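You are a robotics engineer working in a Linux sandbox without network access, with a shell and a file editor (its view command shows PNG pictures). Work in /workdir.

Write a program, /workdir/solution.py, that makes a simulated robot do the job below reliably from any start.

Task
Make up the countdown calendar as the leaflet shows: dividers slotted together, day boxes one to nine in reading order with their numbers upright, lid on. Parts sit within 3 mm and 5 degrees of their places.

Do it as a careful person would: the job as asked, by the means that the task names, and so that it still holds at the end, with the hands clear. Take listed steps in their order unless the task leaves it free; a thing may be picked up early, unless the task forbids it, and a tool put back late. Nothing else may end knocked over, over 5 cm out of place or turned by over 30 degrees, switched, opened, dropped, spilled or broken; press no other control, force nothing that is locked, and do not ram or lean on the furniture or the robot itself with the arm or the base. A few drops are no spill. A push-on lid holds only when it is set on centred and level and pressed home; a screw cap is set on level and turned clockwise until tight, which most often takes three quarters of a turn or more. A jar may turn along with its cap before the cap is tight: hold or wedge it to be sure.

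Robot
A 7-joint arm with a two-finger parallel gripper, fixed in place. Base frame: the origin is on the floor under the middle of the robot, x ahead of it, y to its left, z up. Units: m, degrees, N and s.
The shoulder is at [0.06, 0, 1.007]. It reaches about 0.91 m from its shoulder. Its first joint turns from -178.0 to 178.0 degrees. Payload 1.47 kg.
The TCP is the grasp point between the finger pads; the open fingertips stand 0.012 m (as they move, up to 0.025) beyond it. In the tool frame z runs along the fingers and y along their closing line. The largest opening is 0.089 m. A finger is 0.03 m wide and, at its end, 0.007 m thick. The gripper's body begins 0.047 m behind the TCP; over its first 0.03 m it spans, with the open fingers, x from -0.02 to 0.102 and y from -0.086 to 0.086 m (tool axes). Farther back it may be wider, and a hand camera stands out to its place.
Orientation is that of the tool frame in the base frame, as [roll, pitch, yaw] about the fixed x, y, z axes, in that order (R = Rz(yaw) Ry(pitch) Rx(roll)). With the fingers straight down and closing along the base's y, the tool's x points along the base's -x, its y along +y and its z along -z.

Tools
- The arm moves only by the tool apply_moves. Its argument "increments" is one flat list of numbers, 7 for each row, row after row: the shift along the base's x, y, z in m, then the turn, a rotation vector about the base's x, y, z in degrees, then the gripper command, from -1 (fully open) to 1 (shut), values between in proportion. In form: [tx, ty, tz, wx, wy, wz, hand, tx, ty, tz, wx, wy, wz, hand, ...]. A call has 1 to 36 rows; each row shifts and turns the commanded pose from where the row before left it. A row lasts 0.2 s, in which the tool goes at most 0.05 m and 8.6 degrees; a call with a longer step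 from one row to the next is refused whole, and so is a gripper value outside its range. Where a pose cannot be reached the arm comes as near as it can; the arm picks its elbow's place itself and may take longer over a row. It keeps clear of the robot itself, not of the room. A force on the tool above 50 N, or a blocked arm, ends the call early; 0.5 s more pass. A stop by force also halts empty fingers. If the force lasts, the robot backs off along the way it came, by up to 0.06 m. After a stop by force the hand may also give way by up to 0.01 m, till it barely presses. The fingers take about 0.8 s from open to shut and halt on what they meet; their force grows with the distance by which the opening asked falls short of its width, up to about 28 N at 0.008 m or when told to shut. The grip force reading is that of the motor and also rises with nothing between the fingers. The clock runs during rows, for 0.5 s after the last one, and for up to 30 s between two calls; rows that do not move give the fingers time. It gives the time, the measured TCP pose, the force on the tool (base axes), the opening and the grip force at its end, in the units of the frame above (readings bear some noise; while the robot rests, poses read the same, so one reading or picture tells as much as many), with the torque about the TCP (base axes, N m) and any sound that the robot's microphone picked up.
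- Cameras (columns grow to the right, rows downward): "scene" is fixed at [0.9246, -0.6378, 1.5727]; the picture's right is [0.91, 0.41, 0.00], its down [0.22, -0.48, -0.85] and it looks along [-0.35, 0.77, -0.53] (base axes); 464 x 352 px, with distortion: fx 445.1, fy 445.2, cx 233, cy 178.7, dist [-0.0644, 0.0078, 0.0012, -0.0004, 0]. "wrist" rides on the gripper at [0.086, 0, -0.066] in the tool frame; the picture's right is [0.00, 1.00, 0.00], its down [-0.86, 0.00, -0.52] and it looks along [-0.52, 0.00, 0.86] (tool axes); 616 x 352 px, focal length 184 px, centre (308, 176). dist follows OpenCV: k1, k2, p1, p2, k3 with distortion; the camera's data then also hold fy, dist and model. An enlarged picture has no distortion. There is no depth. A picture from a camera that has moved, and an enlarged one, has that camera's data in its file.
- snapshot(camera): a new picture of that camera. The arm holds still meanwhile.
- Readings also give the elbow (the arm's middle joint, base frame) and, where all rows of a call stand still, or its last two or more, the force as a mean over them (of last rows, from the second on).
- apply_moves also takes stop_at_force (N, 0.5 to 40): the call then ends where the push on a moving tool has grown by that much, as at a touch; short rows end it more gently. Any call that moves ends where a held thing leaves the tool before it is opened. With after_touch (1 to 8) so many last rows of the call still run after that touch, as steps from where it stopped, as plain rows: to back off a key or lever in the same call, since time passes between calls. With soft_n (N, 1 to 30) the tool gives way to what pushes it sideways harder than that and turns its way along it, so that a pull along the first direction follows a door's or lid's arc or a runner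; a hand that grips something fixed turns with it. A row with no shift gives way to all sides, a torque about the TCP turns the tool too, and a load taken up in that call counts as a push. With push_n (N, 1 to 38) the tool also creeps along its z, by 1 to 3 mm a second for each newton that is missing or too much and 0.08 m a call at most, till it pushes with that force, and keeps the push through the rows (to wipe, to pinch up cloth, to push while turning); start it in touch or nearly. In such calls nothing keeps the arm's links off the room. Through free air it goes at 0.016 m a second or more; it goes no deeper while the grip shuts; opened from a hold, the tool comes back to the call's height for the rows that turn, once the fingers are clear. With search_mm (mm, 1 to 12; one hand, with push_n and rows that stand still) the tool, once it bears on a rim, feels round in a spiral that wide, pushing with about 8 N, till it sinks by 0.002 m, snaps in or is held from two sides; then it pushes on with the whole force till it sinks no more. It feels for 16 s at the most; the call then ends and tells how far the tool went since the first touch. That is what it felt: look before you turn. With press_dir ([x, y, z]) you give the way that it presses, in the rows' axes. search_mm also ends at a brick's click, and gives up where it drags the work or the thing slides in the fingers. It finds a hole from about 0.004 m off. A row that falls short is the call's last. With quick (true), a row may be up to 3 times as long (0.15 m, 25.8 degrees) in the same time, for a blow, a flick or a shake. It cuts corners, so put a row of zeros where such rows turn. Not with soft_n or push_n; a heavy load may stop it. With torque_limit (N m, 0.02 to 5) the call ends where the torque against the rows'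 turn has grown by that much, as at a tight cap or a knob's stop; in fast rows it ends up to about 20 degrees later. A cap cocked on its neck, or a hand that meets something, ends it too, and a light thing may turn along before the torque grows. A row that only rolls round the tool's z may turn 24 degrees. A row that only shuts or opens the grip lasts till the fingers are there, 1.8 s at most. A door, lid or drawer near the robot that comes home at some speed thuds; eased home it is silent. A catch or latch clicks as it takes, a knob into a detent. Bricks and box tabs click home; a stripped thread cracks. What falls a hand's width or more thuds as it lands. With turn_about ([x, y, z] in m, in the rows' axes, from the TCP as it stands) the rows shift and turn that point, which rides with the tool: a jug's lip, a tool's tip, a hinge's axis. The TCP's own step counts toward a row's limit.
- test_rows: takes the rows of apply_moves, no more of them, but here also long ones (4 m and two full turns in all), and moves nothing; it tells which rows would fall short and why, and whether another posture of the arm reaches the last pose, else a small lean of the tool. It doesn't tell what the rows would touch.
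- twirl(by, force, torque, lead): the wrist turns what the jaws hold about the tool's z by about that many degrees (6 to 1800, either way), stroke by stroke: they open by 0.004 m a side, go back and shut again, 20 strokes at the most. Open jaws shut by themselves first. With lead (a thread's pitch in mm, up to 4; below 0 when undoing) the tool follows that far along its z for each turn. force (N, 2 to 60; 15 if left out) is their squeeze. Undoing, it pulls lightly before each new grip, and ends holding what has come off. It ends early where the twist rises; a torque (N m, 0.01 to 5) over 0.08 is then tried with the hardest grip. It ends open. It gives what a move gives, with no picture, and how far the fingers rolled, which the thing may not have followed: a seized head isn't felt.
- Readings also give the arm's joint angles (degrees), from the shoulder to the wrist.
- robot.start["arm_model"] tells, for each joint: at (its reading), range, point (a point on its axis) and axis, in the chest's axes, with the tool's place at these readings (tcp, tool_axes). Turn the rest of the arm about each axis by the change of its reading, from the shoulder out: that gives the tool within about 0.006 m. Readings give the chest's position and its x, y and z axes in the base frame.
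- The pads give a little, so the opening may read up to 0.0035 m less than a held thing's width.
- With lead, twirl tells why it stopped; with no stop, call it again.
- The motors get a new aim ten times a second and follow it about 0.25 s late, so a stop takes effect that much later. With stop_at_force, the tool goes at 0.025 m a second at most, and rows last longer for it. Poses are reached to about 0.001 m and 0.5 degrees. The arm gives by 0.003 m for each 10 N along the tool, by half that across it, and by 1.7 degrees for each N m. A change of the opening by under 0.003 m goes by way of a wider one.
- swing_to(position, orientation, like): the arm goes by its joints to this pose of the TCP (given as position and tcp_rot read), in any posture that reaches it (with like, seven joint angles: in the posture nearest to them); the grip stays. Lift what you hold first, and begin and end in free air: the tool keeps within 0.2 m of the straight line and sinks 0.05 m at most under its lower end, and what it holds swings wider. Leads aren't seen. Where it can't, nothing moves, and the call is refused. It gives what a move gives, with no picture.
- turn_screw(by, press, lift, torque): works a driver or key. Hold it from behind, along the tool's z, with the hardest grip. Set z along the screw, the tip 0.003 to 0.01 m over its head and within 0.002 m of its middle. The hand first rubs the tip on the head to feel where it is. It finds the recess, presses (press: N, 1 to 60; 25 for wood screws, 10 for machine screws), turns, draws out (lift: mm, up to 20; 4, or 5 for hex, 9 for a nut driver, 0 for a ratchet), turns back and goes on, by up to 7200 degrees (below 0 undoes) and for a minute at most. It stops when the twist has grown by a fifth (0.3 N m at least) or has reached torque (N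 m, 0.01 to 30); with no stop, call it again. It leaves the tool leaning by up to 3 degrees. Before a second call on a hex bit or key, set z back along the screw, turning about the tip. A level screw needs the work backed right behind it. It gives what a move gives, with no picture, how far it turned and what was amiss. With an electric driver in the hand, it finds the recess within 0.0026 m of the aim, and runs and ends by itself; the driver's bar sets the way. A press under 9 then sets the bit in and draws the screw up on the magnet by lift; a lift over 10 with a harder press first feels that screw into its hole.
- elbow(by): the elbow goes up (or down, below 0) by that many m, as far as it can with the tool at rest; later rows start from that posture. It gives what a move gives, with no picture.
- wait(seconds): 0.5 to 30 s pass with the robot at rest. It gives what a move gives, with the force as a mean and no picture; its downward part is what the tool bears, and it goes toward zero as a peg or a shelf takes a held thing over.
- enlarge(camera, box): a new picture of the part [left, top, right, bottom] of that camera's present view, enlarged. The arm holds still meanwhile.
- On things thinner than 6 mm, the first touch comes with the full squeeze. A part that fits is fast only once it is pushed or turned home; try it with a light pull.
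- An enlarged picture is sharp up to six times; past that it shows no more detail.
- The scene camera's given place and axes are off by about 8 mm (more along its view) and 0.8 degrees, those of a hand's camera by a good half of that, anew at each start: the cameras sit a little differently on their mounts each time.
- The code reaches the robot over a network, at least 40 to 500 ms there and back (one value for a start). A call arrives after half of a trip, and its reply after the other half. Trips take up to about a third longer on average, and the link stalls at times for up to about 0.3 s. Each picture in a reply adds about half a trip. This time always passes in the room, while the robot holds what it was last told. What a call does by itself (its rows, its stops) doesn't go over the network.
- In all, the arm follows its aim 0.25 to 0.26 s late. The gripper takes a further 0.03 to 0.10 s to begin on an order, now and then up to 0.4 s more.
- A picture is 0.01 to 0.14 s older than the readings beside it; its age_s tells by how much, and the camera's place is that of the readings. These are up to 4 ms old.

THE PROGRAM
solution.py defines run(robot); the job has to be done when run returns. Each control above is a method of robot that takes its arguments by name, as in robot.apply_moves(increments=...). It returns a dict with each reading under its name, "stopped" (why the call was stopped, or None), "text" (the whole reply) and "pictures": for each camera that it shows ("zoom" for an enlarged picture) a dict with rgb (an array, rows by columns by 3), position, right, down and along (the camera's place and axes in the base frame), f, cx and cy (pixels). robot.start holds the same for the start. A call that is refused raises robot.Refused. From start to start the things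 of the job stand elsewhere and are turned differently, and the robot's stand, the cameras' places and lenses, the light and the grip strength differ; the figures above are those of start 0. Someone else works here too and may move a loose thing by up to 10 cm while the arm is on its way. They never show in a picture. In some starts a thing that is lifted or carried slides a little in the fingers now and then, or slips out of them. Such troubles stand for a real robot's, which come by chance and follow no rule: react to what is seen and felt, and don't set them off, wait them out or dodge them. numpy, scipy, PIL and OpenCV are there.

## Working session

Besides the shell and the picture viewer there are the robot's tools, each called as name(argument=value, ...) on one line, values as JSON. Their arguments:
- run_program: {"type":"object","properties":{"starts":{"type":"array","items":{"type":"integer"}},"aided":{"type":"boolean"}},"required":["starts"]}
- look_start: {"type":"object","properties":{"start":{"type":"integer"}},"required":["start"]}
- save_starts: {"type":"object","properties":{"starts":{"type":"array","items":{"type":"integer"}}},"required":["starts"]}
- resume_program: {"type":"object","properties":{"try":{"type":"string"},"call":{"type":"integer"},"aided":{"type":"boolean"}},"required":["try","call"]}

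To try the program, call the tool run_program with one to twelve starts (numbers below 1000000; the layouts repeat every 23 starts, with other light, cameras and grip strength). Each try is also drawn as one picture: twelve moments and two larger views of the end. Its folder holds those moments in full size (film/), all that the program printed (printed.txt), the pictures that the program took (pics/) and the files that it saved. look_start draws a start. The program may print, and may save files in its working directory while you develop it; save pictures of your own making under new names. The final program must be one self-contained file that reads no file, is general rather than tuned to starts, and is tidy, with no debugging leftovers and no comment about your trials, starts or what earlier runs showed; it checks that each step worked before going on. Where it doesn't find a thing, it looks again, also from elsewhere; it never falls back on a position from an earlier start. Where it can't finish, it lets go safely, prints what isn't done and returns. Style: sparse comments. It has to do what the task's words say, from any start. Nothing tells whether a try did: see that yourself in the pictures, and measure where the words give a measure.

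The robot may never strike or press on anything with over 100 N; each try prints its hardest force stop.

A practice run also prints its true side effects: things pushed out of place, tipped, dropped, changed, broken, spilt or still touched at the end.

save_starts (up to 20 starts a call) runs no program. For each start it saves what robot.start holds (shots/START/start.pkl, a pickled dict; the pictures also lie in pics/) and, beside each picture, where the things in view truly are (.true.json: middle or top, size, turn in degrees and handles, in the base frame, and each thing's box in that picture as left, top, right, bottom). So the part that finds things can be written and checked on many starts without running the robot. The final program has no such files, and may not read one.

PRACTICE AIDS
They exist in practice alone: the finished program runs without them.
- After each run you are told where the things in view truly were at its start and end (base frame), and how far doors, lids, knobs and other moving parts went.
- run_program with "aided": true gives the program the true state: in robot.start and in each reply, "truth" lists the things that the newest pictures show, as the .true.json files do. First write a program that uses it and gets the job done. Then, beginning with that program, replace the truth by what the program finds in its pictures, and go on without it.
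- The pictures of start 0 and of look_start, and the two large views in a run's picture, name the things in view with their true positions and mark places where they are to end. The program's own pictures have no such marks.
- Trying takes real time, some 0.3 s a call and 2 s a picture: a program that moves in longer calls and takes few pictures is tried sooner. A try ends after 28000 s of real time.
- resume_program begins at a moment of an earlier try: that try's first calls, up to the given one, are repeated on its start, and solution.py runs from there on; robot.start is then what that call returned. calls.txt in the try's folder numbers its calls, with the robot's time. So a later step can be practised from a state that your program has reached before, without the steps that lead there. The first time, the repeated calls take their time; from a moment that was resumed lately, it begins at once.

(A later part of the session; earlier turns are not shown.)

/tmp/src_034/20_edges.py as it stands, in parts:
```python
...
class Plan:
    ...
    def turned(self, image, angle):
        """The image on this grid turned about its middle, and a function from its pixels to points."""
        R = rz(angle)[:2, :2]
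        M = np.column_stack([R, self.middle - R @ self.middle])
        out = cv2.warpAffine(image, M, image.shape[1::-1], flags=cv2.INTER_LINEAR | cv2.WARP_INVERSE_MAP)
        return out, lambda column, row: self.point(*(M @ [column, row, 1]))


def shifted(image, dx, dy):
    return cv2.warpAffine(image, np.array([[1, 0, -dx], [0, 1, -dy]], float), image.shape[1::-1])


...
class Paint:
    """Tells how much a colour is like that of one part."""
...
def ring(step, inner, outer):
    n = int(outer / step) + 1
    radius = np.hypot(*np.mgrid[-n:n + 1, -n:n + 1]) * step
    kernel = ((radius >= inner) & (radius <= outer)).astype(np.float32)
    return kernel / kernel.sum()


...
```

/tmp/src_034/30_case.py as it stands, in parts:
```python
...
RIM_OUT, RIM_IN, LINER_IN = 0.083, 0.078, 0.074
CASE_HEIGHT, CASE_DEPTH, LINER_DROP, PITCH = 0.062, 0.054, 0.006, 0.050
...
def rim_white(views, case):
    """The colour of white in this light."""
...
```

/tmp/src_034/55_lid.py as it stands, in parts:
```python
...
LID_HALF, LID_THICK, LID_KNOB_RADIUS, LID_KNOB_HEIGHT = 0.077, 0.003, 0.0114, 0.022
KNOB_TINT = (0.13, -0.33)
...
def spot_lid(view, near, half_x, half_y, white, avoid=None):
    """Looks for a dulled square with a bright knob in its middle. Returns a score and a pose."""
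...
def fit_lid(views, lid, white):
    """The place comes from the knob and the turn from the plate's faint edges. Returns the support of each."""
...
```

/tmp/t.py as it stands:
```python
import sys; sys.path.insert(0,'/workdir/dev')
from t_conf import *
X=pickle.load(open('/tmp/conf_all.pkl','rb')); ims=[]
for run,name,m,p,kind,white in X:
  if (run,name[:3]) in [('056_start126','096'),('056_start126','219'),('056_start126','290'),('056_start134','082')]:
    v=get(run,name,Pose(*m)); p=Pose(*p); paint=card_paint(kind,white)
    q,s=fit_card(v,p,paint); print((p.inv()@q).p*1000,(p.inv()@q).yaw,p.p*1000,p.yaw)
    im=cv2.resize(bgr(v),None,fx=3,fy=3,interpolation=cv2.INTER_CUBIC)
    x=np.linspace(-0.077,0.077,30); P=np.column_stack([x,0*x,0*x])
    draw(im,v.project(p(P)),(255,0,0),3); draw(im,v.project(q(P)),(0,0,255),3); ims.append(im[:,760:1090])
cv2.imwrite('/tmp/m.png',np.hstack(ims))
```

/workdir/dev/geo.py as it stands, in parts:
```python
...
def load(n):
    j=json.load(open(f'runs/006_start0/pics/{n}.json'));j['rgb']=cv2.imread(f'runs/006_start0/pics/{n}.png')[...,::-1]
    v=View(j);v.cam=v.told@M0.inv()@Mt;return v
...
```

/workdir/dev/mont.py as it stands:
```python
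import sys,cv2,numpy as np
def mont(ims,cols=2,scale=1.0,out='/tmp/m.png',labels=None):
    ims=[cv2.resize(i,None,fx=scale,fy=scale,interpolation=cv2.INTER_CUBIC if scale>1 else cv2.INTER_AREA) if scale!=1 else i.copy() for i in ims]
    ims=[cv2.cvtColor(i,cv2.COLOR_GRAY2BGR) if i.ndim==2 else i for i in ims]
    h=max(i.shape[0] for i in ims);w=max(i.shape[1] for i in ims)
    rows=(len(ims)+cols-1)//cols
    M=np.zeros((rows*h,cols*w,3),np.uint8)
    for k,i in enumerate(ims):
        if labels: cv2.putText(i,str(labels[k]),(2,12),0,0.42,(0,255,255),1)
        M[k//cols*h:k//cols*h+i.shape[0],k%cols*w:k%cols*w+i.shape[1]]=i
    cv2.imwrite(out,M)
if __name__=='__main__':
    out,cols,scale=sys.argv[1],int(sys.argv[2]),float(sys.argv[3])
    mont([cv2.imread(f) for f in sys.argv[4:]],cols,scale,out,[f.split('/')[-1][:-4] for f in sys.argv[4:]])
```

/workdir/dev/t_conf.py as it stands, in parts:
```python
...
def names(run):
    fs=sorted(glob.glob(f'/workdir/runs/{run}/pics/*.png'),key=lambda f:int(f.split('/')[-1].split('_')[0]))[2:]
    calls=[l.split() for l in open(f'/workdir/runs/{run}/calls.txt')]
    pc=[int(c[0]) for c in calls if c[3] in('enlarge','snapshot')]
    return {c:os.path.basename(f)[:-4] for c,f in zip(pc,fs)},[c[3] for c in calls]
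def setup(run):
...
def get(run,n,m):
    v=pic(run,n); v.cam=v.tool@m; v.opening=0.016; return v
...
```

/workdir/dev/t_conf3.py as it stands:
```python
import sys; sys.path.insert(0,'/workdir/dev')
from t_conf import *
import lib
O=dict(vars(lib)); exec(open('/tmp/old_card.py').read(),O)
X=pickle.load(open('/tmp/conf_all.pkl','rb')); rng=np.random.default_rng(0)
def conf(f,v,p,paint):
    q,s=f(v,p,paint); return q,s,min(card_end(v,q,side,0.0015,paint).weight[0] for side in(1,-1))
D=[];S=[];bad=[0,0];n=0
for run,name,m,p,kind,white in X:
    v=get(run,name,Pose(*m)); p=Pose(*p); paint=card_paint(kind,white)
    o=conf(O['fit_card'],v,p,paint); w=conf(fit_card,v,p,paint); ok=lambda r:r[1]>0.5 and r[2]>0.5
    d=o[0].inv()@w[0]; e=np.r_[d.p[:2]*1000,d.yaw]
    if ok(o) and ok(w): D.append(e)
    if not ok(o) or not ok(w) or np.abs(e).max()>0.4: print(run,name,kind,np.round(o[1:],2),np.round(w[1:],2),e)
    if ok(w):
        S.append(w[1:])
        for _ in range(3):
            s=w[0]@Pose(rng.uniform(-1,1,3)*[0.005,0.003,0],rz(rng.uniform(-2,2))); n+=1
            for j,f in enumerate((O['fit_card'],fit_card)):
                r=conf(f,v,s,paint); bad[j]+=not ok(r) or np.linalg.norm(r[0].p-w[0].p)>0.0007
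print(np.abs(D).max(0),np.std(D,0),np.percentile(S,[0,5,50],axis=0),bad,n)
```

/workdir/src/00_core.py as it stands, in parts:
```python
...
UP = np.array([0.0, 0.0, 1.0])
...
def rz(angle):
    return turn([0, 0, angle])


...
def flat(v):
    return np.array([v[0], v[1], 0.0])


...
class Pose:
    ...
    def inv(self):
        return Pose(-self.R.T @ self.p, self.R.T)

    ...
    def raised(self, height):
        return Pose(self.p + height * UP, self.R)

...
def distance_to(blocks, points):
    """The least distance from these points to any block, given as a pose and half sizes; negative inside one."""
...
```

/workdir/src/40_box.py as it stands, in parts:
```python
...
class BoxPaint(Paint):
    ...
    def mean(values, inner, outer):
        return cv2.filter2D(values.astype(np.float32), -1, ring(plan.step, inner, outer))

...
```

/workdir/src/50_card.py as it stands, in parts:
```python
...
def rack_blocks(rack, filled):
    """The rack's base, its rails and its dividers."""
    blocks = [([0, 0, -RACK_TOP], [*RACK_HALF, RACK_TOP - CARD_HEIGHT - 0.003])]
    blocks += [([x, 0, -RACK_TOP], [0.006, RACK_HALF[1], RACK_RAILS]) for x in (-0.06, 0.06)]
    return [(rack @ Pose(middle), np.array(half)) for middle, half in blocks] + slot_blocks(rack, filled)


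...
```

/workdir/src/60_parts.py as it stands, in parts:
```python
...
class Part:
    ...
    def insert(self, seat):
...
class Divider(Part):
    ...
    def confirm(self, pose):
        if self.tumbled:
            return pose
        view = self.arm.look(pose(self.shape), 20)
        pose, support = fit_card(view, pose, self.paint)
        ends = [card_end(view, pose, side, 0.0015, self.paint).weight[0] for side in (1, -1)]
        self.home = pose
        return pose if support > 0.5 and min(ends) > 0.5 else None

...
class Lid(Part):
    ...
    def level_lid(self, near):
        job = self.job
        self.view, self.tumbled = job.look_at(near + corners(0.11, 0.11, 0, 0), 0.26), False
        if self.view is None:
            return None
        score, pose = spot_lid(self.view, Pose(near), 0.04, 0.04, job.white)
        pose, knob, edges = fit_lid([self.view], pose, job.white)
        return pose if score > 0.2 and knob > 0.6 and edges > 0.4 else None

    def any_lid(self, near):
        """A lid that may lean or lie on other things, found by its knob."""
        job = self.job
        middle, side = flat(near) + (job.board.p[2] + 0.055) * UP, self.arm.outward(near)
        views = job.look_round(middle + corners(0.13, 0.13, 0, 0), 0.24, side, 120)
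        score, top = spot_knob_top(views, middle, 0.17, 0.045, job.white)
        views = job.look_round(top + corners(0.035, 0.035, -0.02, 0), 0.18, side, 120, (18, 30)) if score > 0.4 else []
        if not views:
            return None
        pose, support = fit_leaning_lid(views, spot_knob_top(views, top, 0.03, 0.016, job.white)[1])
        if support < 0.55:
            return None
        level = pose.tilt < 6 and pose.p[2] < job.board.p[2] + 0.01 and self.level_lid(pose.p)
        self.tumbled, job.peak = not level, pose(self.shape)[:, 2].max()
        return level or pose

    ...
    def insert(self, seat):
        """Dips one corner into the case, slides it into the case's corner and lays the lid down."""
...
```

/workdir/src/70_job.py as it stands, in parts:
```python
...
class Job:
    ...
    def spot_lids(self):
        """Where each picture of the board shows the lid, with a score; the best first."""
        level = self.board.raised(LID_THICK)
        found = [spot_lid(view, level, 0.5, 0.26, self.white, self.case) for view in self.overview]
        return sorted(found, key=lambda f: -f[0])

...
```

```bash
cd /workdir && sed -i "s/\[('056_start126','096').*\]:/[('053_start112','170')]:/" /tmp/t.py && python3 /tmp/t.py; for w in 6; do sed -i "s/0.064, [0-9]*, 1)/0.064, $w, 1)/" src/50_card.py; python3 dev/t_conf3.py; done
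```

```text
[ 0.13 -0.87  0.  ] -0.5080715025044935 [285.3  619.93 787.9 ] -45.00000000000003
053_start114 079_zoom brown [0.73 0.  ] [0.73 8.  ] [-0.49  1.83 -1.72]
054_start126 040_zoom brown [0.42 0.  ] [0.77 8.  ] [ 0.88  3.58 -3.84]
054_start126 113_zoom brown [0.68 0.  ] [0.73 8.  ] [-0.42  1.82 -1.77]
054_start134 040_zoom brown [0.67 0.  ] [0.93 8.  ] [-0.19  2.12 -1.98]
054_start134 087_zoom brown [0.6 0. ] [0.97 8.  ] [-0.05  3.11  2.93]
056_start126 040_zoom brown [0.42 0.  ] [0.65 8.  ] [-0.21  3.89 -3.69]
056_start126 096_zoom brown [0.64 0.  ] [0.59 8.  ] [0.86 7.08 0.62]
056_start126 149_zoom brown [0.56 0.  ] [0.68 8.  ] [-0.32  6.75  0.02]
056_start126 219_zoom brown [0.54 0.22] [0.62 8.  ] [-0.04 -0.41  0.45]
056_start126 243_zoom brown [0.55 0.  ] [0.78 8.  ] [0.24 2.15 1.94]
056_start126 268_zoom brown [0.54 0.  ] [0.62 8.  ] [1.01 4.25 0.42]
056_start126 290_zoom brown [0.68 0.  ] [0.64 8.  ] [-0.24  2.11 -2.03]
056_start126 314_zoom brown [0.56 0.  ] [0.85 8.  ] [0.01 2.19 1.96]
056_start134 039_zoom brown [0.58 0.  ] [0.92 8.  ] [-0.67  2.2  -2.01]
056_start134 082_zoom brown [0.55 0.  ] [0.95 8.  ] [ 8.94  1.71 -2.3 ]
[0.07 0.4  0.34] [0.01 0.06 0.07] [[0.59 8.  ]
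 [0.69 8.  ]
 [0.97 8.  ]] [np.int64(46), np.int64(0)] 399
```

View /tmp/m.png

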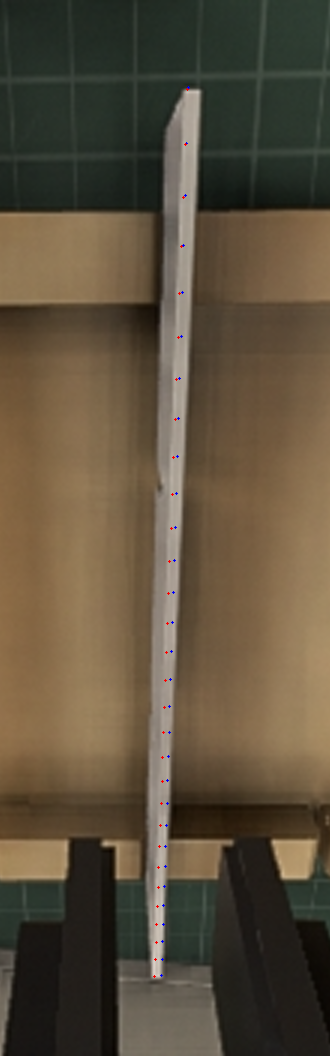

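```bash
cd /workdir && sed -i 's/return pose if support > 0.5 and min(ends) > 0.5 else None/return pose if support > 0.4 and min(ends) > 0.5 else None/' src/60_parts.py && python3 - <<'E'
import sys; sys.path.insert(0,'/workdir/dev')
from t_conf import *
N,calls=names('056_start126')
L=list(N.items())[-28:]; print(L)
os.system('python3 dev/mont.py /tmp/m.png 5 0.6 '+' '.join(f'runs/056_start126/pics/{n}.png' for _,n in L))
E
```

```text
[(746, '804_wrist'), (748, '806_wrist'), (750, '808_wrist'), (752, '810_zoom'), (754, '812_zoom'), (756, '814_zoom'), (758, '816_zoom'), (760, '818_zoom'), (762, '820_zoom'), (764, '822_zoom'), (776, '835_zoom'), (778, '837_zoom'), (780, '839_zoom'), (782, '841_zoom'), (784, '843_zoom'), (786, '845_zoom'), (788, '847_wrist'), (790, '849_wrist'), (793, '852_wrist'), (795, '854_zoom'), (797, '856_zoom'), (799, '858_zoom'), (801, '861_zoom'), (803, '863_zoom'), (805, '865_zoom'), (807, '867_zoom'), (812, '872_wrist'), (823, '883_wrist')]
```

View /tmp/m.png

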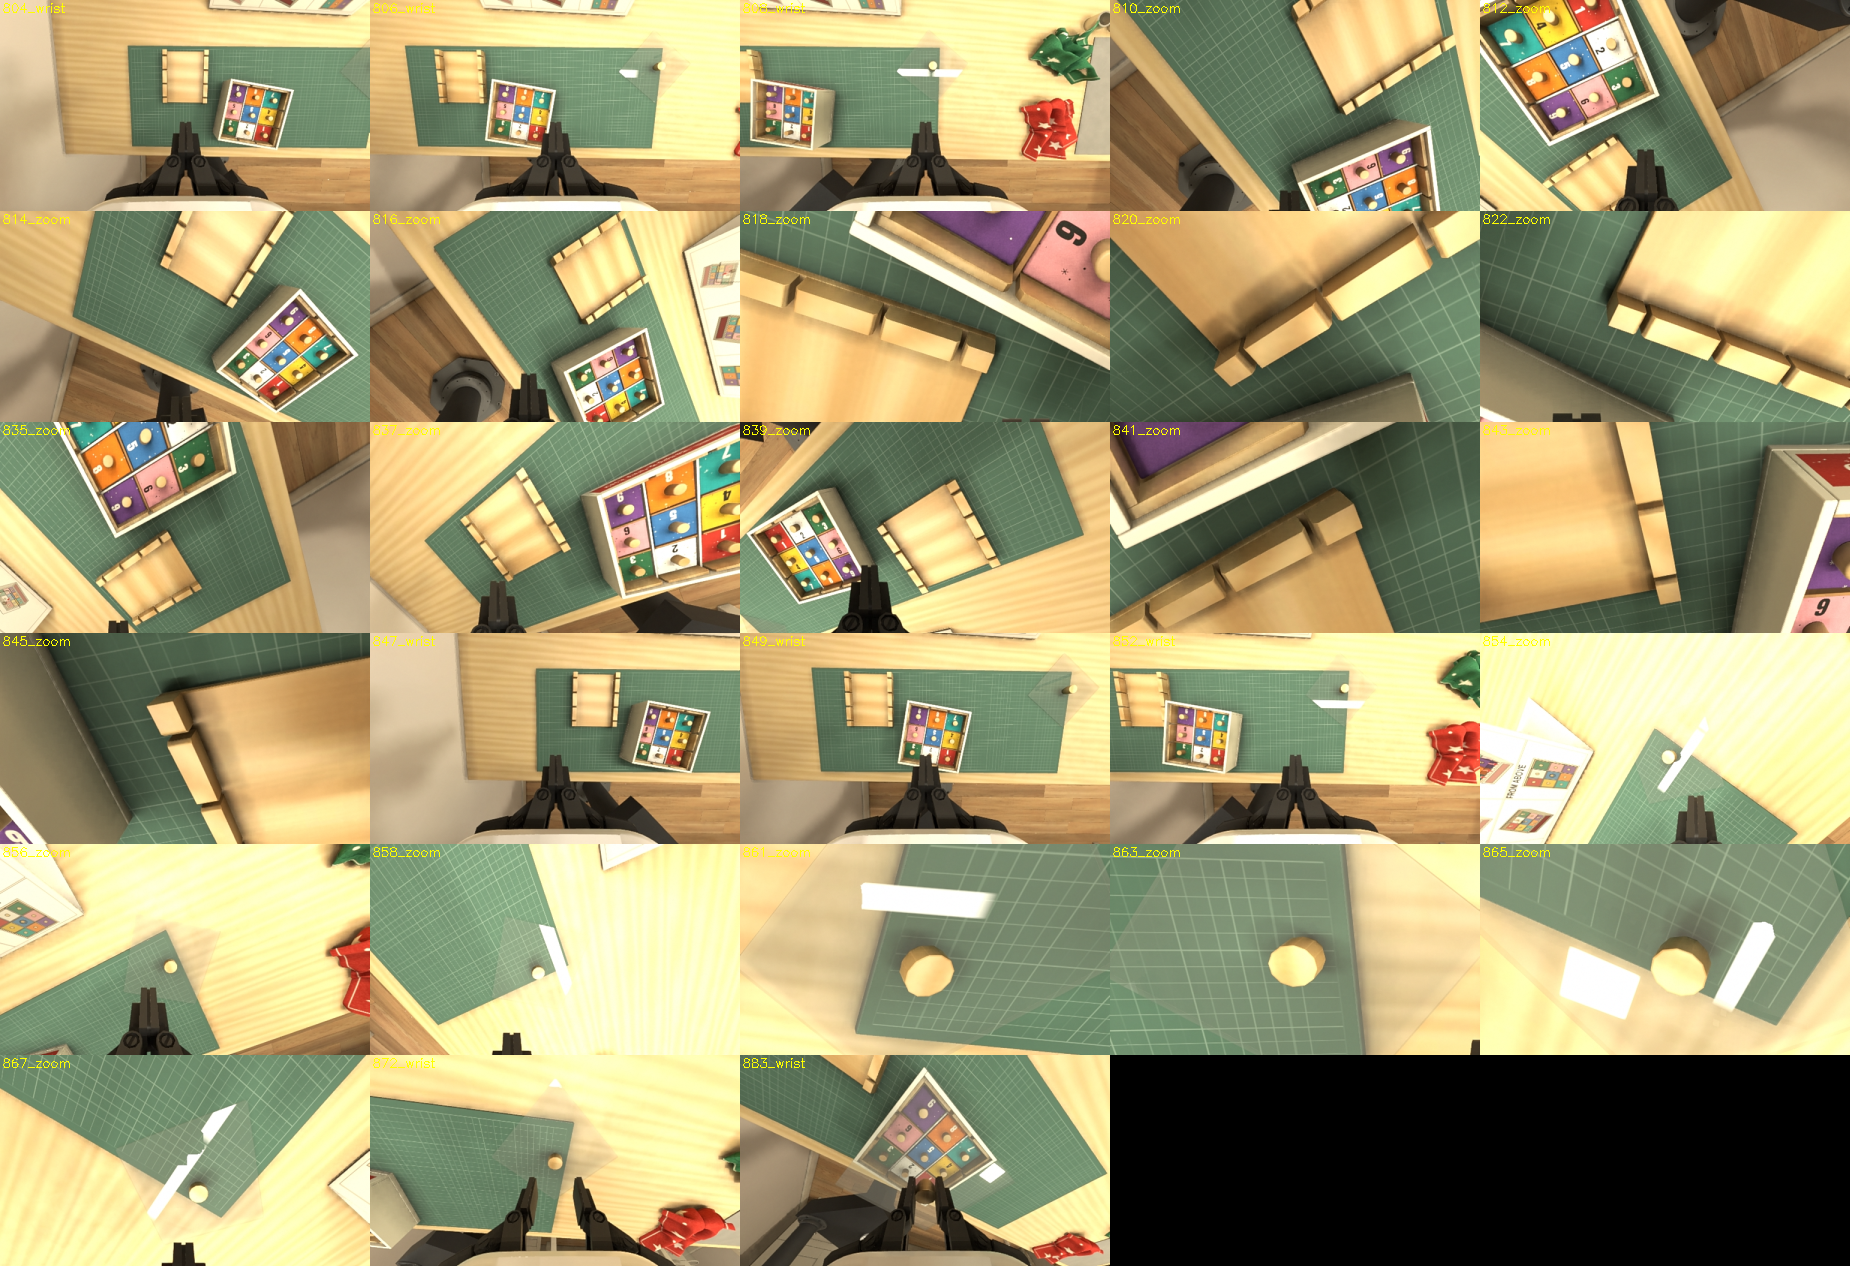

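```bash
cd /workdir && cat src/55_lid.py; cat > /tmp/t.py <<'E'
import sys; sys.path.insert(0,'/workdir/dev')
from t_conf import *
run='056_start126'
N,calls,V,m,c,b=setup(run); white=rim_white(V[3:],c)
for n in '804 806 808 847 849 852'.split():
    v=get(run,n+'_wrist',m); v.opening=0
    s,p=spot_lid(v,b.raised(LID_THICK),0.5,0.26,white,c); print(n,round(s,2),p.p)
for n in '810 854 856 858 867'.split():
    v=get(run,n+'_zoom',m); v.opening=0
    s,p=spot_lid(v,Pose([0.713,0.218,0.748+LID_THICK]),0.04,0.04,white); q,k,e=fit_lid([v],p,white); print(n,round(s,2),q.p*1000,q.yaw,k,e)
E
python3 /tmp/t.py
```

```text
# The lid's frame lies in the middle of the plate's top.
LID_HALF, LID_THICK, LID_KNOB_RADIUS, LID_KNOB_HEIGHT = 0.077, 0.003, 0.0114, 0.022
KNOB_TINT = (0.13, -0.33)


def richness(rgb, white):
    """How far a colour is from grey; the clear lid lessens that."""
    return np.log(np.linalg.norm(tint(rgb) - white, axis=-1) + 0.08)


def spot_lid(view, near, half_x, half_y, white, avoid=None):
    """Looks for a dulled square with a bright knob in its middle. Returns a score and a pose."""
    step = 0.002
    plan = Plan(near, half_x + 0.115, half_y + 0.115, step)
    image, valid = plan.of(view)
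    rich = cv2.medianBlur(richness(image, white).astype(np.float32), 3)
    top, top_valid = Plan(near.raised(LID_KNOB_HEIGHT), half_x + 0.115, half_y + 0.115, step).of(view)
    light = np.log(top[..., 0] + 10) * Paint(white + KNOB_TINT, 0.3)(top) ** 0.1
    knob = cv2.filter2D(light, -1, ring(step, 0, 0.009)) - cv2.filter2D(light, -1, ring(step, 0.013, 0.018))
    knob = cv2.dilate(np.clip(knob, -0.2, 0.3) * top_valid, np.ones((3, 3), np.uint8))
    if avoid is not None:
        knob[np.abs(avoid.inv()(plan.points)[..., :2]).max(-1) < RIM_OUT + 0.04] = -1
    layers = np.dstack([rich, valid, knob]).astype(np.float32)
    side, length = LID_HALF / step, int(0.144 / step) | 1
    best = (-1.0, near)
    for angle in range(0, 90, 3):
        turned, point = plan.turned(layers, angle)
        rich, ok = turned[..., 0], cv2.erode(turned[..., 1], np.ones((5, 5), np.uint8)) > 0.99
        sides = []
        for dx, dy in ((1, 0), (0, 1)):
            change = shifted(rich, 2 * dx, 2 * dy) - shifted(rich, -2 * dx, -2 * dy)
            for s in (1, -1):
                edge = np.where(ok, np.clip(s * change, -0.15, 0.25), 0.02).astype(np.float32)
                sides.append(shifted(cv2.blur(edge, (1, length) if dx else (length, 1)), s * side * dx, s * side * dy))
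        sides = np.sort(sides, 0)
        value, where = best_pixel((sides[0] + 2 * sides[1] + sides[2] + sides[3]) / 5 + 0.5 * turned[..., 2])
        if value > best[0]:
            best = (value, Pose(point(*where), near.R @ rz(angle)))
    return best


def lid_marks(view, lid, reach, white):
    model = square(LID_HALF, 0, 0.002, 0.004)
    edges = placed(lid, model)
    uv, normal = across(view, edges)
    ok = view.inside(uv, 4) & ~hidden_by_hand(view, edges[:, :3])
    model, uv, normal = model[ok], uv[ok], normal[ok]
    if not ok.any():
        return Marks(view, model[:, :3], uv, normal, np.zeros(0))
    if not hasattr(view, "plain"):
        view.plain = cv2.medianBlur(view.rgb, 5)
    pixels = max(reach / view.pixel_size(lid.p), 1.5)
    steps, profile = profiles(view, uv, normal, pixels + 5, view.plain, spread=3)
    rich = richness(profile, white)
    wide = np.pad(rich, ((0, 0), (7, 7)), mode="edge")
    lasting = np.clip((wide[:, :-14] - wide[:, 14:]) / 0.12, 0, 1)
    contrast = np.linalg.norm(slope(profile), axis=-1) / np.sqrt(profile.mean(-1) + 20)
    offset, height = peaks(steps, contrast, pixels, lasting)
    return Marks(view, model[:, :3], uv + offset[:, None] * normal, normal, np.clip(height / 0.15, 0, 1))


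def spot_knob(view, lid):
    """The lid shifted so that its knob lies on the nearest bright disc."""
    plan = Plan(lid.raised(LID_KNOB_HEIGHT), 0.03, 0.03, 0.0005)
    light = np.log(plan.of(view)[0][..., 0] + 10)
    inner, outer = (cv2.filter2D(light, -1, ring(plan.step, *radii)) for radii in ((0.008, 0.011), (0.0124, 0.0145)))
    _, (column, row) = best_pixel((inner - outer)[30:-30, 30:-30])
    return Pose(plan.point(column + 30, row + 30) - LID_KNOB_HEIGHT * UP, lid.R)


def knob_marks(view, lid, reach):
    out = np.array([rz(angle)[:, 0] for angle in range(0, 360, 8)])
    model = np.hstack([LID_KNOB_RADIUS * out + LID_KNOB_HEIGHT * UP, np.cross(UP, out)])
    edges = placed(lid, model)
    uv, normal = across(view, edges)
    pixels = max(reach / view.pixel_size(lid.p), 1.2)
    steps, profile = profiles(view, uv, normal, pixels + 2, spread=0.7)
    offset, height = peaks(steps, slope(profile[..., 0]), pixels)
    weight = np.clip(height / 6, 0, 1) * ~hidden_by_hand(view, edges[:, :3])
    return Marks(view, model[:, :3], uv + offset[:, None] * normal, normal, weight)


def fit_lid(views, lid, white):
    """The place comes from the knob and the turn from the plate's faint edges. Returns the support of each."""
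    if len(views) > 1:
        knobs = [spot_knob(view, lid).raised(LID_KNOB_HEIGHT).p for view in views]
        rays = np.column_stack([unit(knobs[0] - views[0].cam.p), unit(views[1].cam.p - knobs[1])])
        along = np.linalg.solve(rays.T @ rays + 0.002 * np.eye(2), rays.T @ (knobs[1] - knobs[0]))[0]
        lid = lid.raised(np.clip(along, -0.008, 0.008) * rays[2, 0])
    prior = 2, 2, 0.1 * len(views) ** 2, 0.001, 0.001, 0.001
    lid, knob_support = fit_pose(lambda pose, reach: [knob_marks(view, pose, reach) for view in views],
                                 spot_knob(views[0], lid), (0.002, 0.0015, 0.0015), prior)
    plate, edge_support = fit_pose(lambda pose, reach: [lid_marks(view, pose, reach, white) for view in views], lid,
                                   (0.005, 0.003, 0.002, 0.0012, 0.001), (0.3, 0.3, 0.3, 0.1, 0.1, 2))
    return Pose(lid.p, rz(plate.yaw)), knob_support, edge_support


def spot_knob_top(views, near, spread, depth, white):
    """The likeliest place in space of a bright wooden disc as wide as the knob, and its score."""
    best, step = (0.0, near), 0.001 if spread < 0.05 else 0.002
    for height in np.arange(-depth, depth, 2 * step):
        plan = Plan(Pose(near + height * UP), spread, spread, step)
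        score = np.zeros(plan.points.shape[:2])
        for view in views:
            image, valid = plan.of(view)
            wood = cv2.filter2D(Paint(white + KNOB_TINT, 0.35)(image), -1, ring(step, 0, 0.009))
            light = np.log(image[..., 0] + 10)
            ways = [rz(angle)[:2, 0] / step for angle in range(0, 360, 30)]
            falls = np.array([shifted(light, *0.0085 * way) - shifted(light, *0.014 * way) for way in ways])
            score += np.where(valid, wood * np.clip(falls / 0.25, 0, 1).mean(0), 0.3) / len(views)
        rim = int(0.016 / step)
        value, where = best_pixel(score[rim:-rim, rim:-rim])
        best = max(best, (value, plan.point(where[0] + rim, where[1] + rim)), key=lambda f: f[0])
    return best


def knob_outline_marks(view, lid, reach):
    """The rim of the knob's top, its two flanks and the near half of its foot."""
    eye = lid.inv()(view.cam.p)
    out = np.array([rz(angle)[:, 0] for angle in range(0, 360, 8)])
    foot = np.hstack([LID_KNOB_RADIUS * out, np.cross(UP, out)])
    flanks = LID_KNOB_RADIUS * np.outer([1, -1], unit(np.cross(UP, eye)))
    model = [foot + [0, 0, LID_KNOB_HEIGHT, 0, 0, 0], foot[out @ eye > LID_KNOB_RADIUS]]
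    if slant(unit(eye)) > 15:
        model += [line(flank, flank + LID_KNOB_HEIGHT * UP, 0.003) for flank in flanks]
    model = np.vstack(model)
    edges = placed(lid, model)
    uv, normal = across(view, edges)
    pixels = max(reach / view.pixel_size(lid.p), 1.2)
    steps, profile = profiles(view, uv, normal, pixels + 2)
    offset, height = peaks(steps, np.linalg.norm(slope(profile), axis=-1) / np.sqrt(profile.mean(-1) + 20), pixels)
    weight = np.clip(height / 0.3, 0, 1) * view.inside(uv, 4) * ~hidden_by_hand(view, edges[:, :3])
    return Marks(view, model[:, :3], uv + offset[:, None] * normal, normal, weight)


def fit_leaning_lid(views, top):
    """Place and tilt from the knob alone; a corner is taken to point downhill. Returns the pose and its support."""
    def fit(lean):
        start = Pose(top, turn(lean)) @ Pose(-LID_KNOB_HEIGHT * UP)
        return fit_pose(lambda pose, reach: [knob_outline_marks(view, pose, reach) for view in views], start,
                        (0.003, 0.002, 0.0015, 0.001), (3, 3, 3, 8, 8, 8))

    leans = [np.zeros(3)] + [tilt * rz(a)[:, 0] for tilt in (14, 28) for a in range(0, 360, 45)]
    lid, support = max(map(fit, leans), key=lambda f: f[1])
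    axis = lid.R[:, 2]
    return Pose(lid.p, turn(lean_of(axis)) @ rz(heading(axis) + 45)), support
804 0.23 [0.27 0.51 0.75]
806 0.24 [0.18 0.72 0.75]
808 0.27 [0.2  0.47 0.75]
847 0.23 [0.26 0.68 0.75]
849 0.25 [0.18 0.72 0.75]
852 0.26 [0.71 0.22 0.75]
810 0.02 [620. 127. 751.] 0.0 0.0 0.0
854 0.22 [674.67 124.91 751.  ] 46.850645669392044 0.14442958850530158 0.09690932479229863
856 0.23 [746.84 291.58 751.  ] 68.90701520628507 0.16812185169696497 0.08537299556187451
858 0.22 [713.46 219.83 751.01] 7.297069084959713 0.7564752629344116 0.2962194579464162
867 0.27 [713.33 219.65 751.  ] 7.408910530863432 0.95946788491781 0.45319777006960416
```

```bash
cd /workdir && cp src/55_lid.py /tmp/old_lid.py && python3 - <<'E'
f='/workdir/src/55_lid.py'
s=open(f).read()
s=s.replace('''def spot_lid(view, near, half_x, half_y, white, avoid=None):
''','''def knob_likeness(image, step, white):
    """How much each place in a plan looks like the middle of a bright wooden disc as wide as the knob."""
    wood = cv2.filter2D(Paint(white + KNOB_TINT, 0.35)(image), -1, ring(step, 0, 0.009))
    light = np.log(image[..., 0] + 10)
    ways = [rz(angle)[:2, 0] / step for angle in range(0, 360, 30)]
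    falls = np.array([shifted(light, *0.0085 * way) - shifted(light, *0.014 * way) for way in ways])
    return wood * np.clip(falls / 0.25, 0, 1).mean(0)


def spot_lid(view, near, half_x, half_y, white, avoid=()):
''')
a=s.index("    light = np.log(top[..., 0] + 10)"); b=s.index("    layers = np.dstack([rich, valid, knob])")
s=s[:a]+'''    knob = cv2.dilate(knob_likeness(top, step, white) * top_valid, np.ones((3, 3), np.uint8))
    for thing in avoid:
        knob[np.abs(thing.inv()(plan.points)[..., :2]).max(-1) < RIM_OUT + 0.04] = -1
'''+s[b:]
s=s.replace("/ 5 + 0.5 * turned[..., 2])","/ 5 + 0.17 * turned[..., 2])")
a=s.index("            wood = cv2.filter2D(Paint(white + KNOB_TINT, 0.35)(image), -1, ring(step, 0, 0.009))\n            light"); b=s.index("        rim = int(0.016 / step)")
s=s[:a]+"            score += np.where(valid, knob_likeness(image, step, white), 0.3) / len(views)\n"+s[b:]
open(f,'w').write(s)
E
cat shots/11/pics/000_scene.true.json | python3 -c "
import json,sys; d=json.load(sys.stdin); print(type(d)); d=d if isinstance(d,list) else d['things']; print([t for t in d if 'lid' in str(t)[:60]])"
cat > dev/t_lid9.py <<'E'
import os; os.environ['OMP_NUM_THREADS']='1'; os.environ['OPENBLAS_NUM_THREADS']='1'
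import sys; sys.path.insert(0,'/workdir/dev')
from t_conf import *
import lib
cv2.setNumThreads(1)
O=dict(vars(lib)); exec(open('/tmp/old_lid.py').read(),O)
def truth(start):
    for s in (start%23,start%23+23):
      for f in glob.glob(f'/workdir/shots/{s}/pics/*.true.json'):
        d=json.load(open(f)); d=d if isinstance(d,list) else d['things']
        for t in d:
            if t['name']=='calendar lid': return np.array(t.get('centre',t.get('middle')))
def one(run):
    N,calls,V,m,c,b=setup(run); white=rim_white(V[3:],c); b=Pose(flat(b.p)+(c.p[2]-CASE_HEIGHT)*UP,b.R)
    T=truth(int(run.split('start')[1])); X=pickle.load(open(f'/tmp/conf_{run}.pkl','rb'))
    P=np.unique(np.round([x[3][0] for x in X],4),axis=0); rack=Pose(P.mean(0),X[0][3][1]); out=run
    for f,av in ((O['spot_lid'],c),(spot_lid,[c]),(spot_lid,[c,rack])):
        r=sorted((f(v,b.raised(LID_THICK),0.5,0.26,white,av) for v in V[:3]),key=lambda f:-f[0])
        out+=' | '+' '.join(f"{s:.2f}{'+' if np.linalg.norm((p.p-T)[:2])<0.02 else 'x'}" for s,p in r)
    return out
if __name__=='__main__':
    from multiprocessing import Pool
    R=[os.path.basename(d) for d in sorted(glob.glob('/workdir/runs/05[3-6]*'))]
    with Pool(2) as P: print('\n'.join(P.map(one,R,1)))
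E
time python3 dev/t_lid9.py
```

```text
<class 'dict'>
[{'name': 'calendar lid', 'centre': [0.713, 0.218, 0.76], 'size': [0.154, 0.154, 0.025], 'yaw': -83.0, 'tilt': 0, 'foot_top_z': [0.748, 0.773], 'box': [293, 239, 373, 294]}]
053_start112 | 0.39+ 0.38+ 0.27x | 0.40+ 0.39+ 0.19x | 0.40+ 0.39+ 0.17x
053_start113 | 0.35+ 0.34+ 0.25x | 0.37+ 0.33+ 0.20x | 0.37+ 0.33+ 0.15x
053_start114 | 0.40+ 0.40+ 0.27x | 0.40+ 0.35+ 0.20x | 0.40+ 0.35+ 0.16x
053_start115 | 0.35+ 0.35+ 0.27x | 0.37+ 0.33+ 0.22x | 0.37+ 0.33+ 0.15x
053_start116 | 0.40+ 0.39+ 0.28x | 0.41+ 0.39+ 0.23x | 0.41+ 0.39+ 0.15x
053_start117 | 0.34+ 0.34+ 0.28x | 0.36+ 0.35+ 0.23x | 0.36+ 0.35+ 0.16x
053_start118 | 0.34+ 0.28x 0.25x | 0.35+ 0.25+ 0.25x | 0.35+ 0.25+ 0.16x
053_start119 | 0.35+ 0.34+ 0.27x | 0.37+ 0.36+ 0.22x | 0.37+ 0.36+ 0.18x
053_start120 | 0.37+ 0.37+ 0.25+ | 0.39+ 0.35+ 0.22x | 0.39+ 0.35+ 0.17+
053_start121 | 0.39+ 0.38+ 0.27x | 0.41+ 0.39+ 0.22x | 0.41+ 0.39+ 0.17x
053_start122 | 0.36+ 0.35+ 0.28x | 0.38+ 0.37+ 0.20x | 0.38+ 0.37+ 0.17x
053_start124 | 0.38+ 0.37+ 0.26x | 0.39+ 0.38+ 0.21x | 0.39+ 0.38+ 0.15x
054_start123 | 0.39+ 0.39+ 0.26x | 0.41+ 0.40+ 0.21x | 0.41+ 0.40+ 0.16x
054_start125 | 0.39+ 0.38+ 0.26x | 0.40+ 0.38+ 0.24x | 0.40+ 0.38+ 0.18x
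054_start126 | 0.27x 0.27x 0.27x | 0.22+ 0.21x 0.20x | 0.22+ 0.20x 0.15x
054_start127 | 0.39+ 0.35+ 0.27x | 0.41+ 0.37+ 0.17x | 0.41+ 0.37+ 0.17x
054_start128 | 0.32+ 0.31+ 0.26x | 0.32+ 0.32+ 0.22x | 0.32+ 0.32+ 0.16x
054_start129 | 0.36+ 0.34+ 0.28x | 0.38+ 0.36+ 0.23x | 0.38+ 0.36+ 0.17x
054_start130 | 0.33+ 0.33+ 0.29x | 0.32+ 0.31+ 0.27x | 0.32+ 0.31+ 0.17x
054_start131 | 0.36+ 0.36+ 0.27x | 0.38+ 0.38+ 0.22x | 0.38+ 0.38+ 0.18x
054_start132 | 0.34+ 0.33+ 0.27x | 0.36+ 0.31+ 0.24x | 0.36+ 0.31+ 0.19x
054_start133 | 0.37+ 0.37+ 0.26x | 0.39+ 0.39+ 0.19x | 0.39+ 0.39+ 0.18x
054_start134 | 0.30x 0.27x 0.26x | 0.24+ 0.22+ 0.19x | 0.24+ 0.22+ 0.16x
056_start126 | 0.27x 0.27x 0.27x | 0.25+ 0.22x 0.21x | 0.25+ 0.21x 0.17x
056_start134 | 0.30x 0.27x 0.26x | 0.24+ 0.22+ 0.18x | 0.24+ 0.22+ 0.17x
056_start504 | 0.34+ 0.33+ 0.26x | 0.36+ 0.33+ 0.23x | 0.36+ 0.33+ 0.15x
056_start507 | 0.36+ 0.35+ 0.29+ | 0.37+ 0.30+ 0.26+ | 0.37+ 0.30+ 0.26+
056_start509 | 0.32+ 0.28x 0.25x | 0.32+ 0.25+ 0.22x | 0.32+ 0.25+ 0.16x
056_start510 | 0.36+ 0.35+ 0.26x | 0.37+ 0.36+ 0.21x | 0.37+ 0.36+ 0.18x
056_start512 | 0.38+ 0.37+ 0.27x | 0.39+ 0.39+ 0.22x | 0.39+ 0.39+ 0.17x
056_start518 | 0.37+ 0.36+ 0.25x | 0.38+ 0.37+ 0.21x | 0.38+ 0.37+ 0.15x
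real	2m9.609s
user	4m5.965s
sys	0m2.099s
```

```bash
cd /workdir && python3 - <<'E'
def sub(f,a,b):
    s=open(f).read(); assert s.count(a)==1,(f,a,s.count(a)); open(f,'w').write(s.replace(a,b))
P='/workdir/src/60_parts.py'; J='/workdir/src/70_job.py'
sub(J,'''        level = self.board.raised(LID_THICK)
        found = [spot_lid(view, level, 0.5, 0.26, self.white, self.case) for view in self.overview]
''','''        level, others = self.board.raised(LID_THICK), [thing for thing in (self.case, self.rack) if thing]
        found = [spot_lid(view, level, 0.5, 0.26, self.white, others) for view in self.overview]
''')
sub(P,"if score > 0.2 and knob > 0.6","if score > 0.17 and knob > 0.6")
sub(P,'''        if support < 0.55:
            return None
        level =''','''        knob = pose([LID_KNOB_HEIGHT * UP])
        if support < 0.55 or job.rack and distance_to(rack_blocks(job.rack, []), knob) < 0.008:
            return None
        level =''')
E
grep -n "def distance_to" -A12 src/*.py; grep -n "class Pose" -A22 src/00_core.py; grep -n "spot_lid(" src/*.py
cat > /tmp/t.py <<'E'
import sys; sys.path.insert(0,'/workdir/dev')
from t_lid9 import *
def one(run):
    N,calls,V,m,c,b=setup(run); white=rim_white(V[3:],c); T=truth(int(run.split('start')[1])); out=run
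    for n in list(N.values())[-3:-2]:
        v=get(run,n,m); v.opening=0
        near=Pose([*T[:2],c.p[2]-CASE_HEIGHT+LID_THICK])
        for f in (O['spot_lid'],spot_lid):
            s,p=f(v,near,0.04,0.04,white); q,k,e=fit_lid([v],p,white); out+=f' | {s:.2f} {k:.2f} {e:.2f} {(q.p-T)[:2]*1000} {q.yaw%90:.1f}'
    return out
from multiprocessing import Pool
R=[os.path.basename(d) for d in sorted(glob.glob('/workdir/runs/05[3-6]*'))]
with Pool(2) as P: print('\n'.join(P.map(one,R,1)))
print(distance_to(rack_blocks(Pose([0,0,0.788]),[]),Pose([0.06,0,0.746])([LID_KNOB_HEIGHT*UP])))
E
python3 /tmp/t.py
```

```text
src/00_core.py:90:def distance_to(blocks, points):
src/00_core.py-91-    """The least distance from these points to any block, given as a pose and half sizes; negative inside one."""
src/00_core.py-92-    least = np.inf
src/00_core.py-93-    for pose, half in blocks:
src/00_core.py-94-        q = np.abs((points - pose.p) @ pose.R) - half
src/00_core.py-95-        least = min(least, (np.linalg.norm(np.maximum(q, 0), axis=1) + np.minimum(q.max(1), 0)).min())
src/00_core.py-96-    return least
src/00_core.py-97-
src/00_core.py-98-
src/00_core.py-99-def hand_pose(p, yaw, lean=(0, 0, 0)):
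src/00_core.py-100-    """Fingers down, the camera looking along yaw, then the whole hand leant over."""
src/00_core.py-101-    return Pose(p, turn(lean) @ rz(yaw) @ DOWN)
src/00_core.py-102-
62:class Pose:
63-    def __init__(self, p=(0, 0, 0), R=np.eye(3)):
64-        self.p, self.R = np.array(p, float), np.array(R, float)
65-
66-    def __call__(self, points):
67-        return np.asarray(points, float) @ self.R.T + self.p
68-
69-    def __matmul__(self, other):
70-        return Pose(self(other.p), self.R @ other.R)
71-
72-    def inv(self):
73-        return Pose(-self.R.T @ self.p, self.R.T)
74-
75-    def moved(self, shift=(0, 0, 0), spin=(0, 0, 0)):
76-        return Pose(self.p + shift, turn(spin) @ self.R)
77-
78-    def raised(self, height):
79-        return Pose(self.p + height * UP, self.R)
80-
81-    @property
82-    def tilt(self):
83-        return slant(self.R[:, 2])
84-
src/55_lid.py:22:def spot_lid(view, near, half_x, half_y, white, avoid=()):
src/60_parts.py:465:        score, pose = spot_lid(self.view, Pose(near), 0.04, 0.04, job.white)
src/70_job.py:224:        found = [spot_lid(view, level, 0.5, 0.26, self.white, others) for view in self.overview]
053_start112 | 0.29 0.47 0.77 [87.13 28.66] 46.6 | 0.24 0.47 0.77 [87.13 28.66] 46.6
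053_start113 | 0.35 0.93 0.84 [-0.66 -0.59] 67.6 | 0.37 0.93 0.84 [-0.66 -0.59] 67.6
053_start114 | 0.40 0.93 0.65 [-1.18 -0.17] 9.5 | 0.42 0.93 0.65 [-1.18 -0.17] 9.5
053_start115 | 0.38 0.98 0.87 [1.07 1.36] 80.3 | 0.40 0.98 0.87 [1.07 1.36] 80.3
053_start116 | 0.33 0.94 0.86 [1.04 0.88] 44.2 | 0.35 0.94 0.86 [1.04 0.88] 44.2
053_start117 | 0.37 0.96 0.82 [-1.97  0.32] 0.4 | 0.39 0.96 0.82 [-1.97  0.32] 0.4
053_start118 | 0.40 0.86 0.61 [ 1.46 -1.05] 5.8 | 0.42 0.86 0.61 [ 1.46 -1.05] 5.8
053_start119 | 0.37 0.96 0.83 [-4.5   1.75] 64.4 | 0.39 0.96 0.83 [-4.5   1.75] 64.4
053_start120 | 0.36 0.98 0.85 [-1.41  0.97] 34.2 | 0.38 0.98 0.85 [-1.41  0.97] 34.2
053_start121 | 0.37 0.93 0.69 [1.77 0.1 ] 1.2 | 0.39 0.93 0.69 [1.77 0.1 ] 1.2
053_start122 | 0.38 0.93 0.87 [ 0.24 -0.01] 19.2 | 0.40 0.93 0.87 [ 0.24 -0.01] 19.2
053_start124 | 0.36 0.94 0.87 [1.16 0.41] 56.6 | 0.38 0.94 0.87 [1.16 0.41] 56.6
054_start123 | 0.40 0.94 0.84 [ 0.71 -1.55] 39.1 | 0.42 0.94 0.84 [ 0.71 -1.55] 39.1
054_start125 | 0.38 0.89 0.81 [-1.59 -0.5 ] 71.1 | 0.40 0.89 0.81 [-1.59 -0.5 ] 71.1
054_start126 | 0.02 0.00 0.00 [-63. -88.] 0.0 | 0.02 0.00 0.00 [-63. -88.] 0.0
054_start127 | 0.39 0.94 0.91 [ 1.62 -1.28] 45.4 | 0.41 0.94 0.91 [ 1.62 -1.28] 45.4
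054_start128 | 0.38 0.93 0.85 [-0.26  1.32] 45.9 | 0.39 0.93 0.85 [-0.26  1.32] 45.9
054_start129 | 0.36 0.96 0.85 [ 0.26 -1.15] 0.3 | 0.38 0.96 0.85 [ 0.26 -1.15] 0.3
054_start130 | 0.33 0.95 0.91 [-0.97 -0.79] 47.6 | 0.35 0.95 0.91 [-0.97 -0.79] 47.6
054_start131 | 0.32 0.82 0.80 [-1.31 -1.49] 75.4 | 0.34 0.82 0.80 [-1.31 -1.49] 75.4
054_start132 | 0.33 0.96 0.84 [-1.84  0.8 ] 58.6 | 0.35 0.96 0.84 [-1.84  0.8 ] 58.6
054_start133 | 0.38 0.95 0.85 [-0.96  0.34] 6.6 | 0.40 0.95 0.85 [-0.96  0.34] 6.6
054_start134 | 0.02 0.00 0.00 [-69.5 -63. ] 0.0 | 0.02 0.00 0.00 [-69.5 -63. ] 0.0
056_start126 | 0.27 0.96 0.46 [0.46 1.66] 7.4 | 0.27 0.96 0.46 [0.46 1.66] 7.4
056_start134 | 0.23 0.96 0.48 [-1.   -0.26] 16.8 | 0.24 0.96 0.48 [-1.   -0.26] 16.8
056_start504 | 0.33 0.96 0.81 [0.94 1.25] 67.7 | 0.35 0.96 0.81 [0.94 1.25] 67.7
056_start507 | 0.36 0.98 0.65 [0.63 0.49] 43.9 | 0.38 0.98 0.65 [0.63 0.49] 43.9
056_start509 | 0.38 0.83 0.58 [ 0.8  -1.86] 5.7 | 0.39 0.83 0.58 [ 0.8  -1.86] 5.7
056_start510 | 0.31 0.96 0.72 [-1.46  1.41] 64.3 | 0.33 0.96 0.72 [-1.46  1.41] 64.3
056_start512 | 0.33 0.96 0.61 [ 0.91 -2.51] 1.2 | 0.35 0.96 0.61 [ 0.91 -2.51] 1.2
056_start518 | 0.40 0.86 0.92 [0.22 1.17] 45.5 | 0.42 0.86 0.92 [0.22 1.17] 45.5
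1.734723475976807e-17
```

```bash
cd /workdir && cat src/*.py > solution.py && awk 'length>120' src/*.py; python3 dev/unused.py; python3 -c "import solution" && cp solution.py dev/backup/solution_057.py; df -h /workdir | tail -1
```

```text
never read: ['_', 'run']
grasps {'pose'}
grasps {'pose'}
undefined: set()
attrs never set: []
/dev/vda        252G  7.3G   74G   9% /
```

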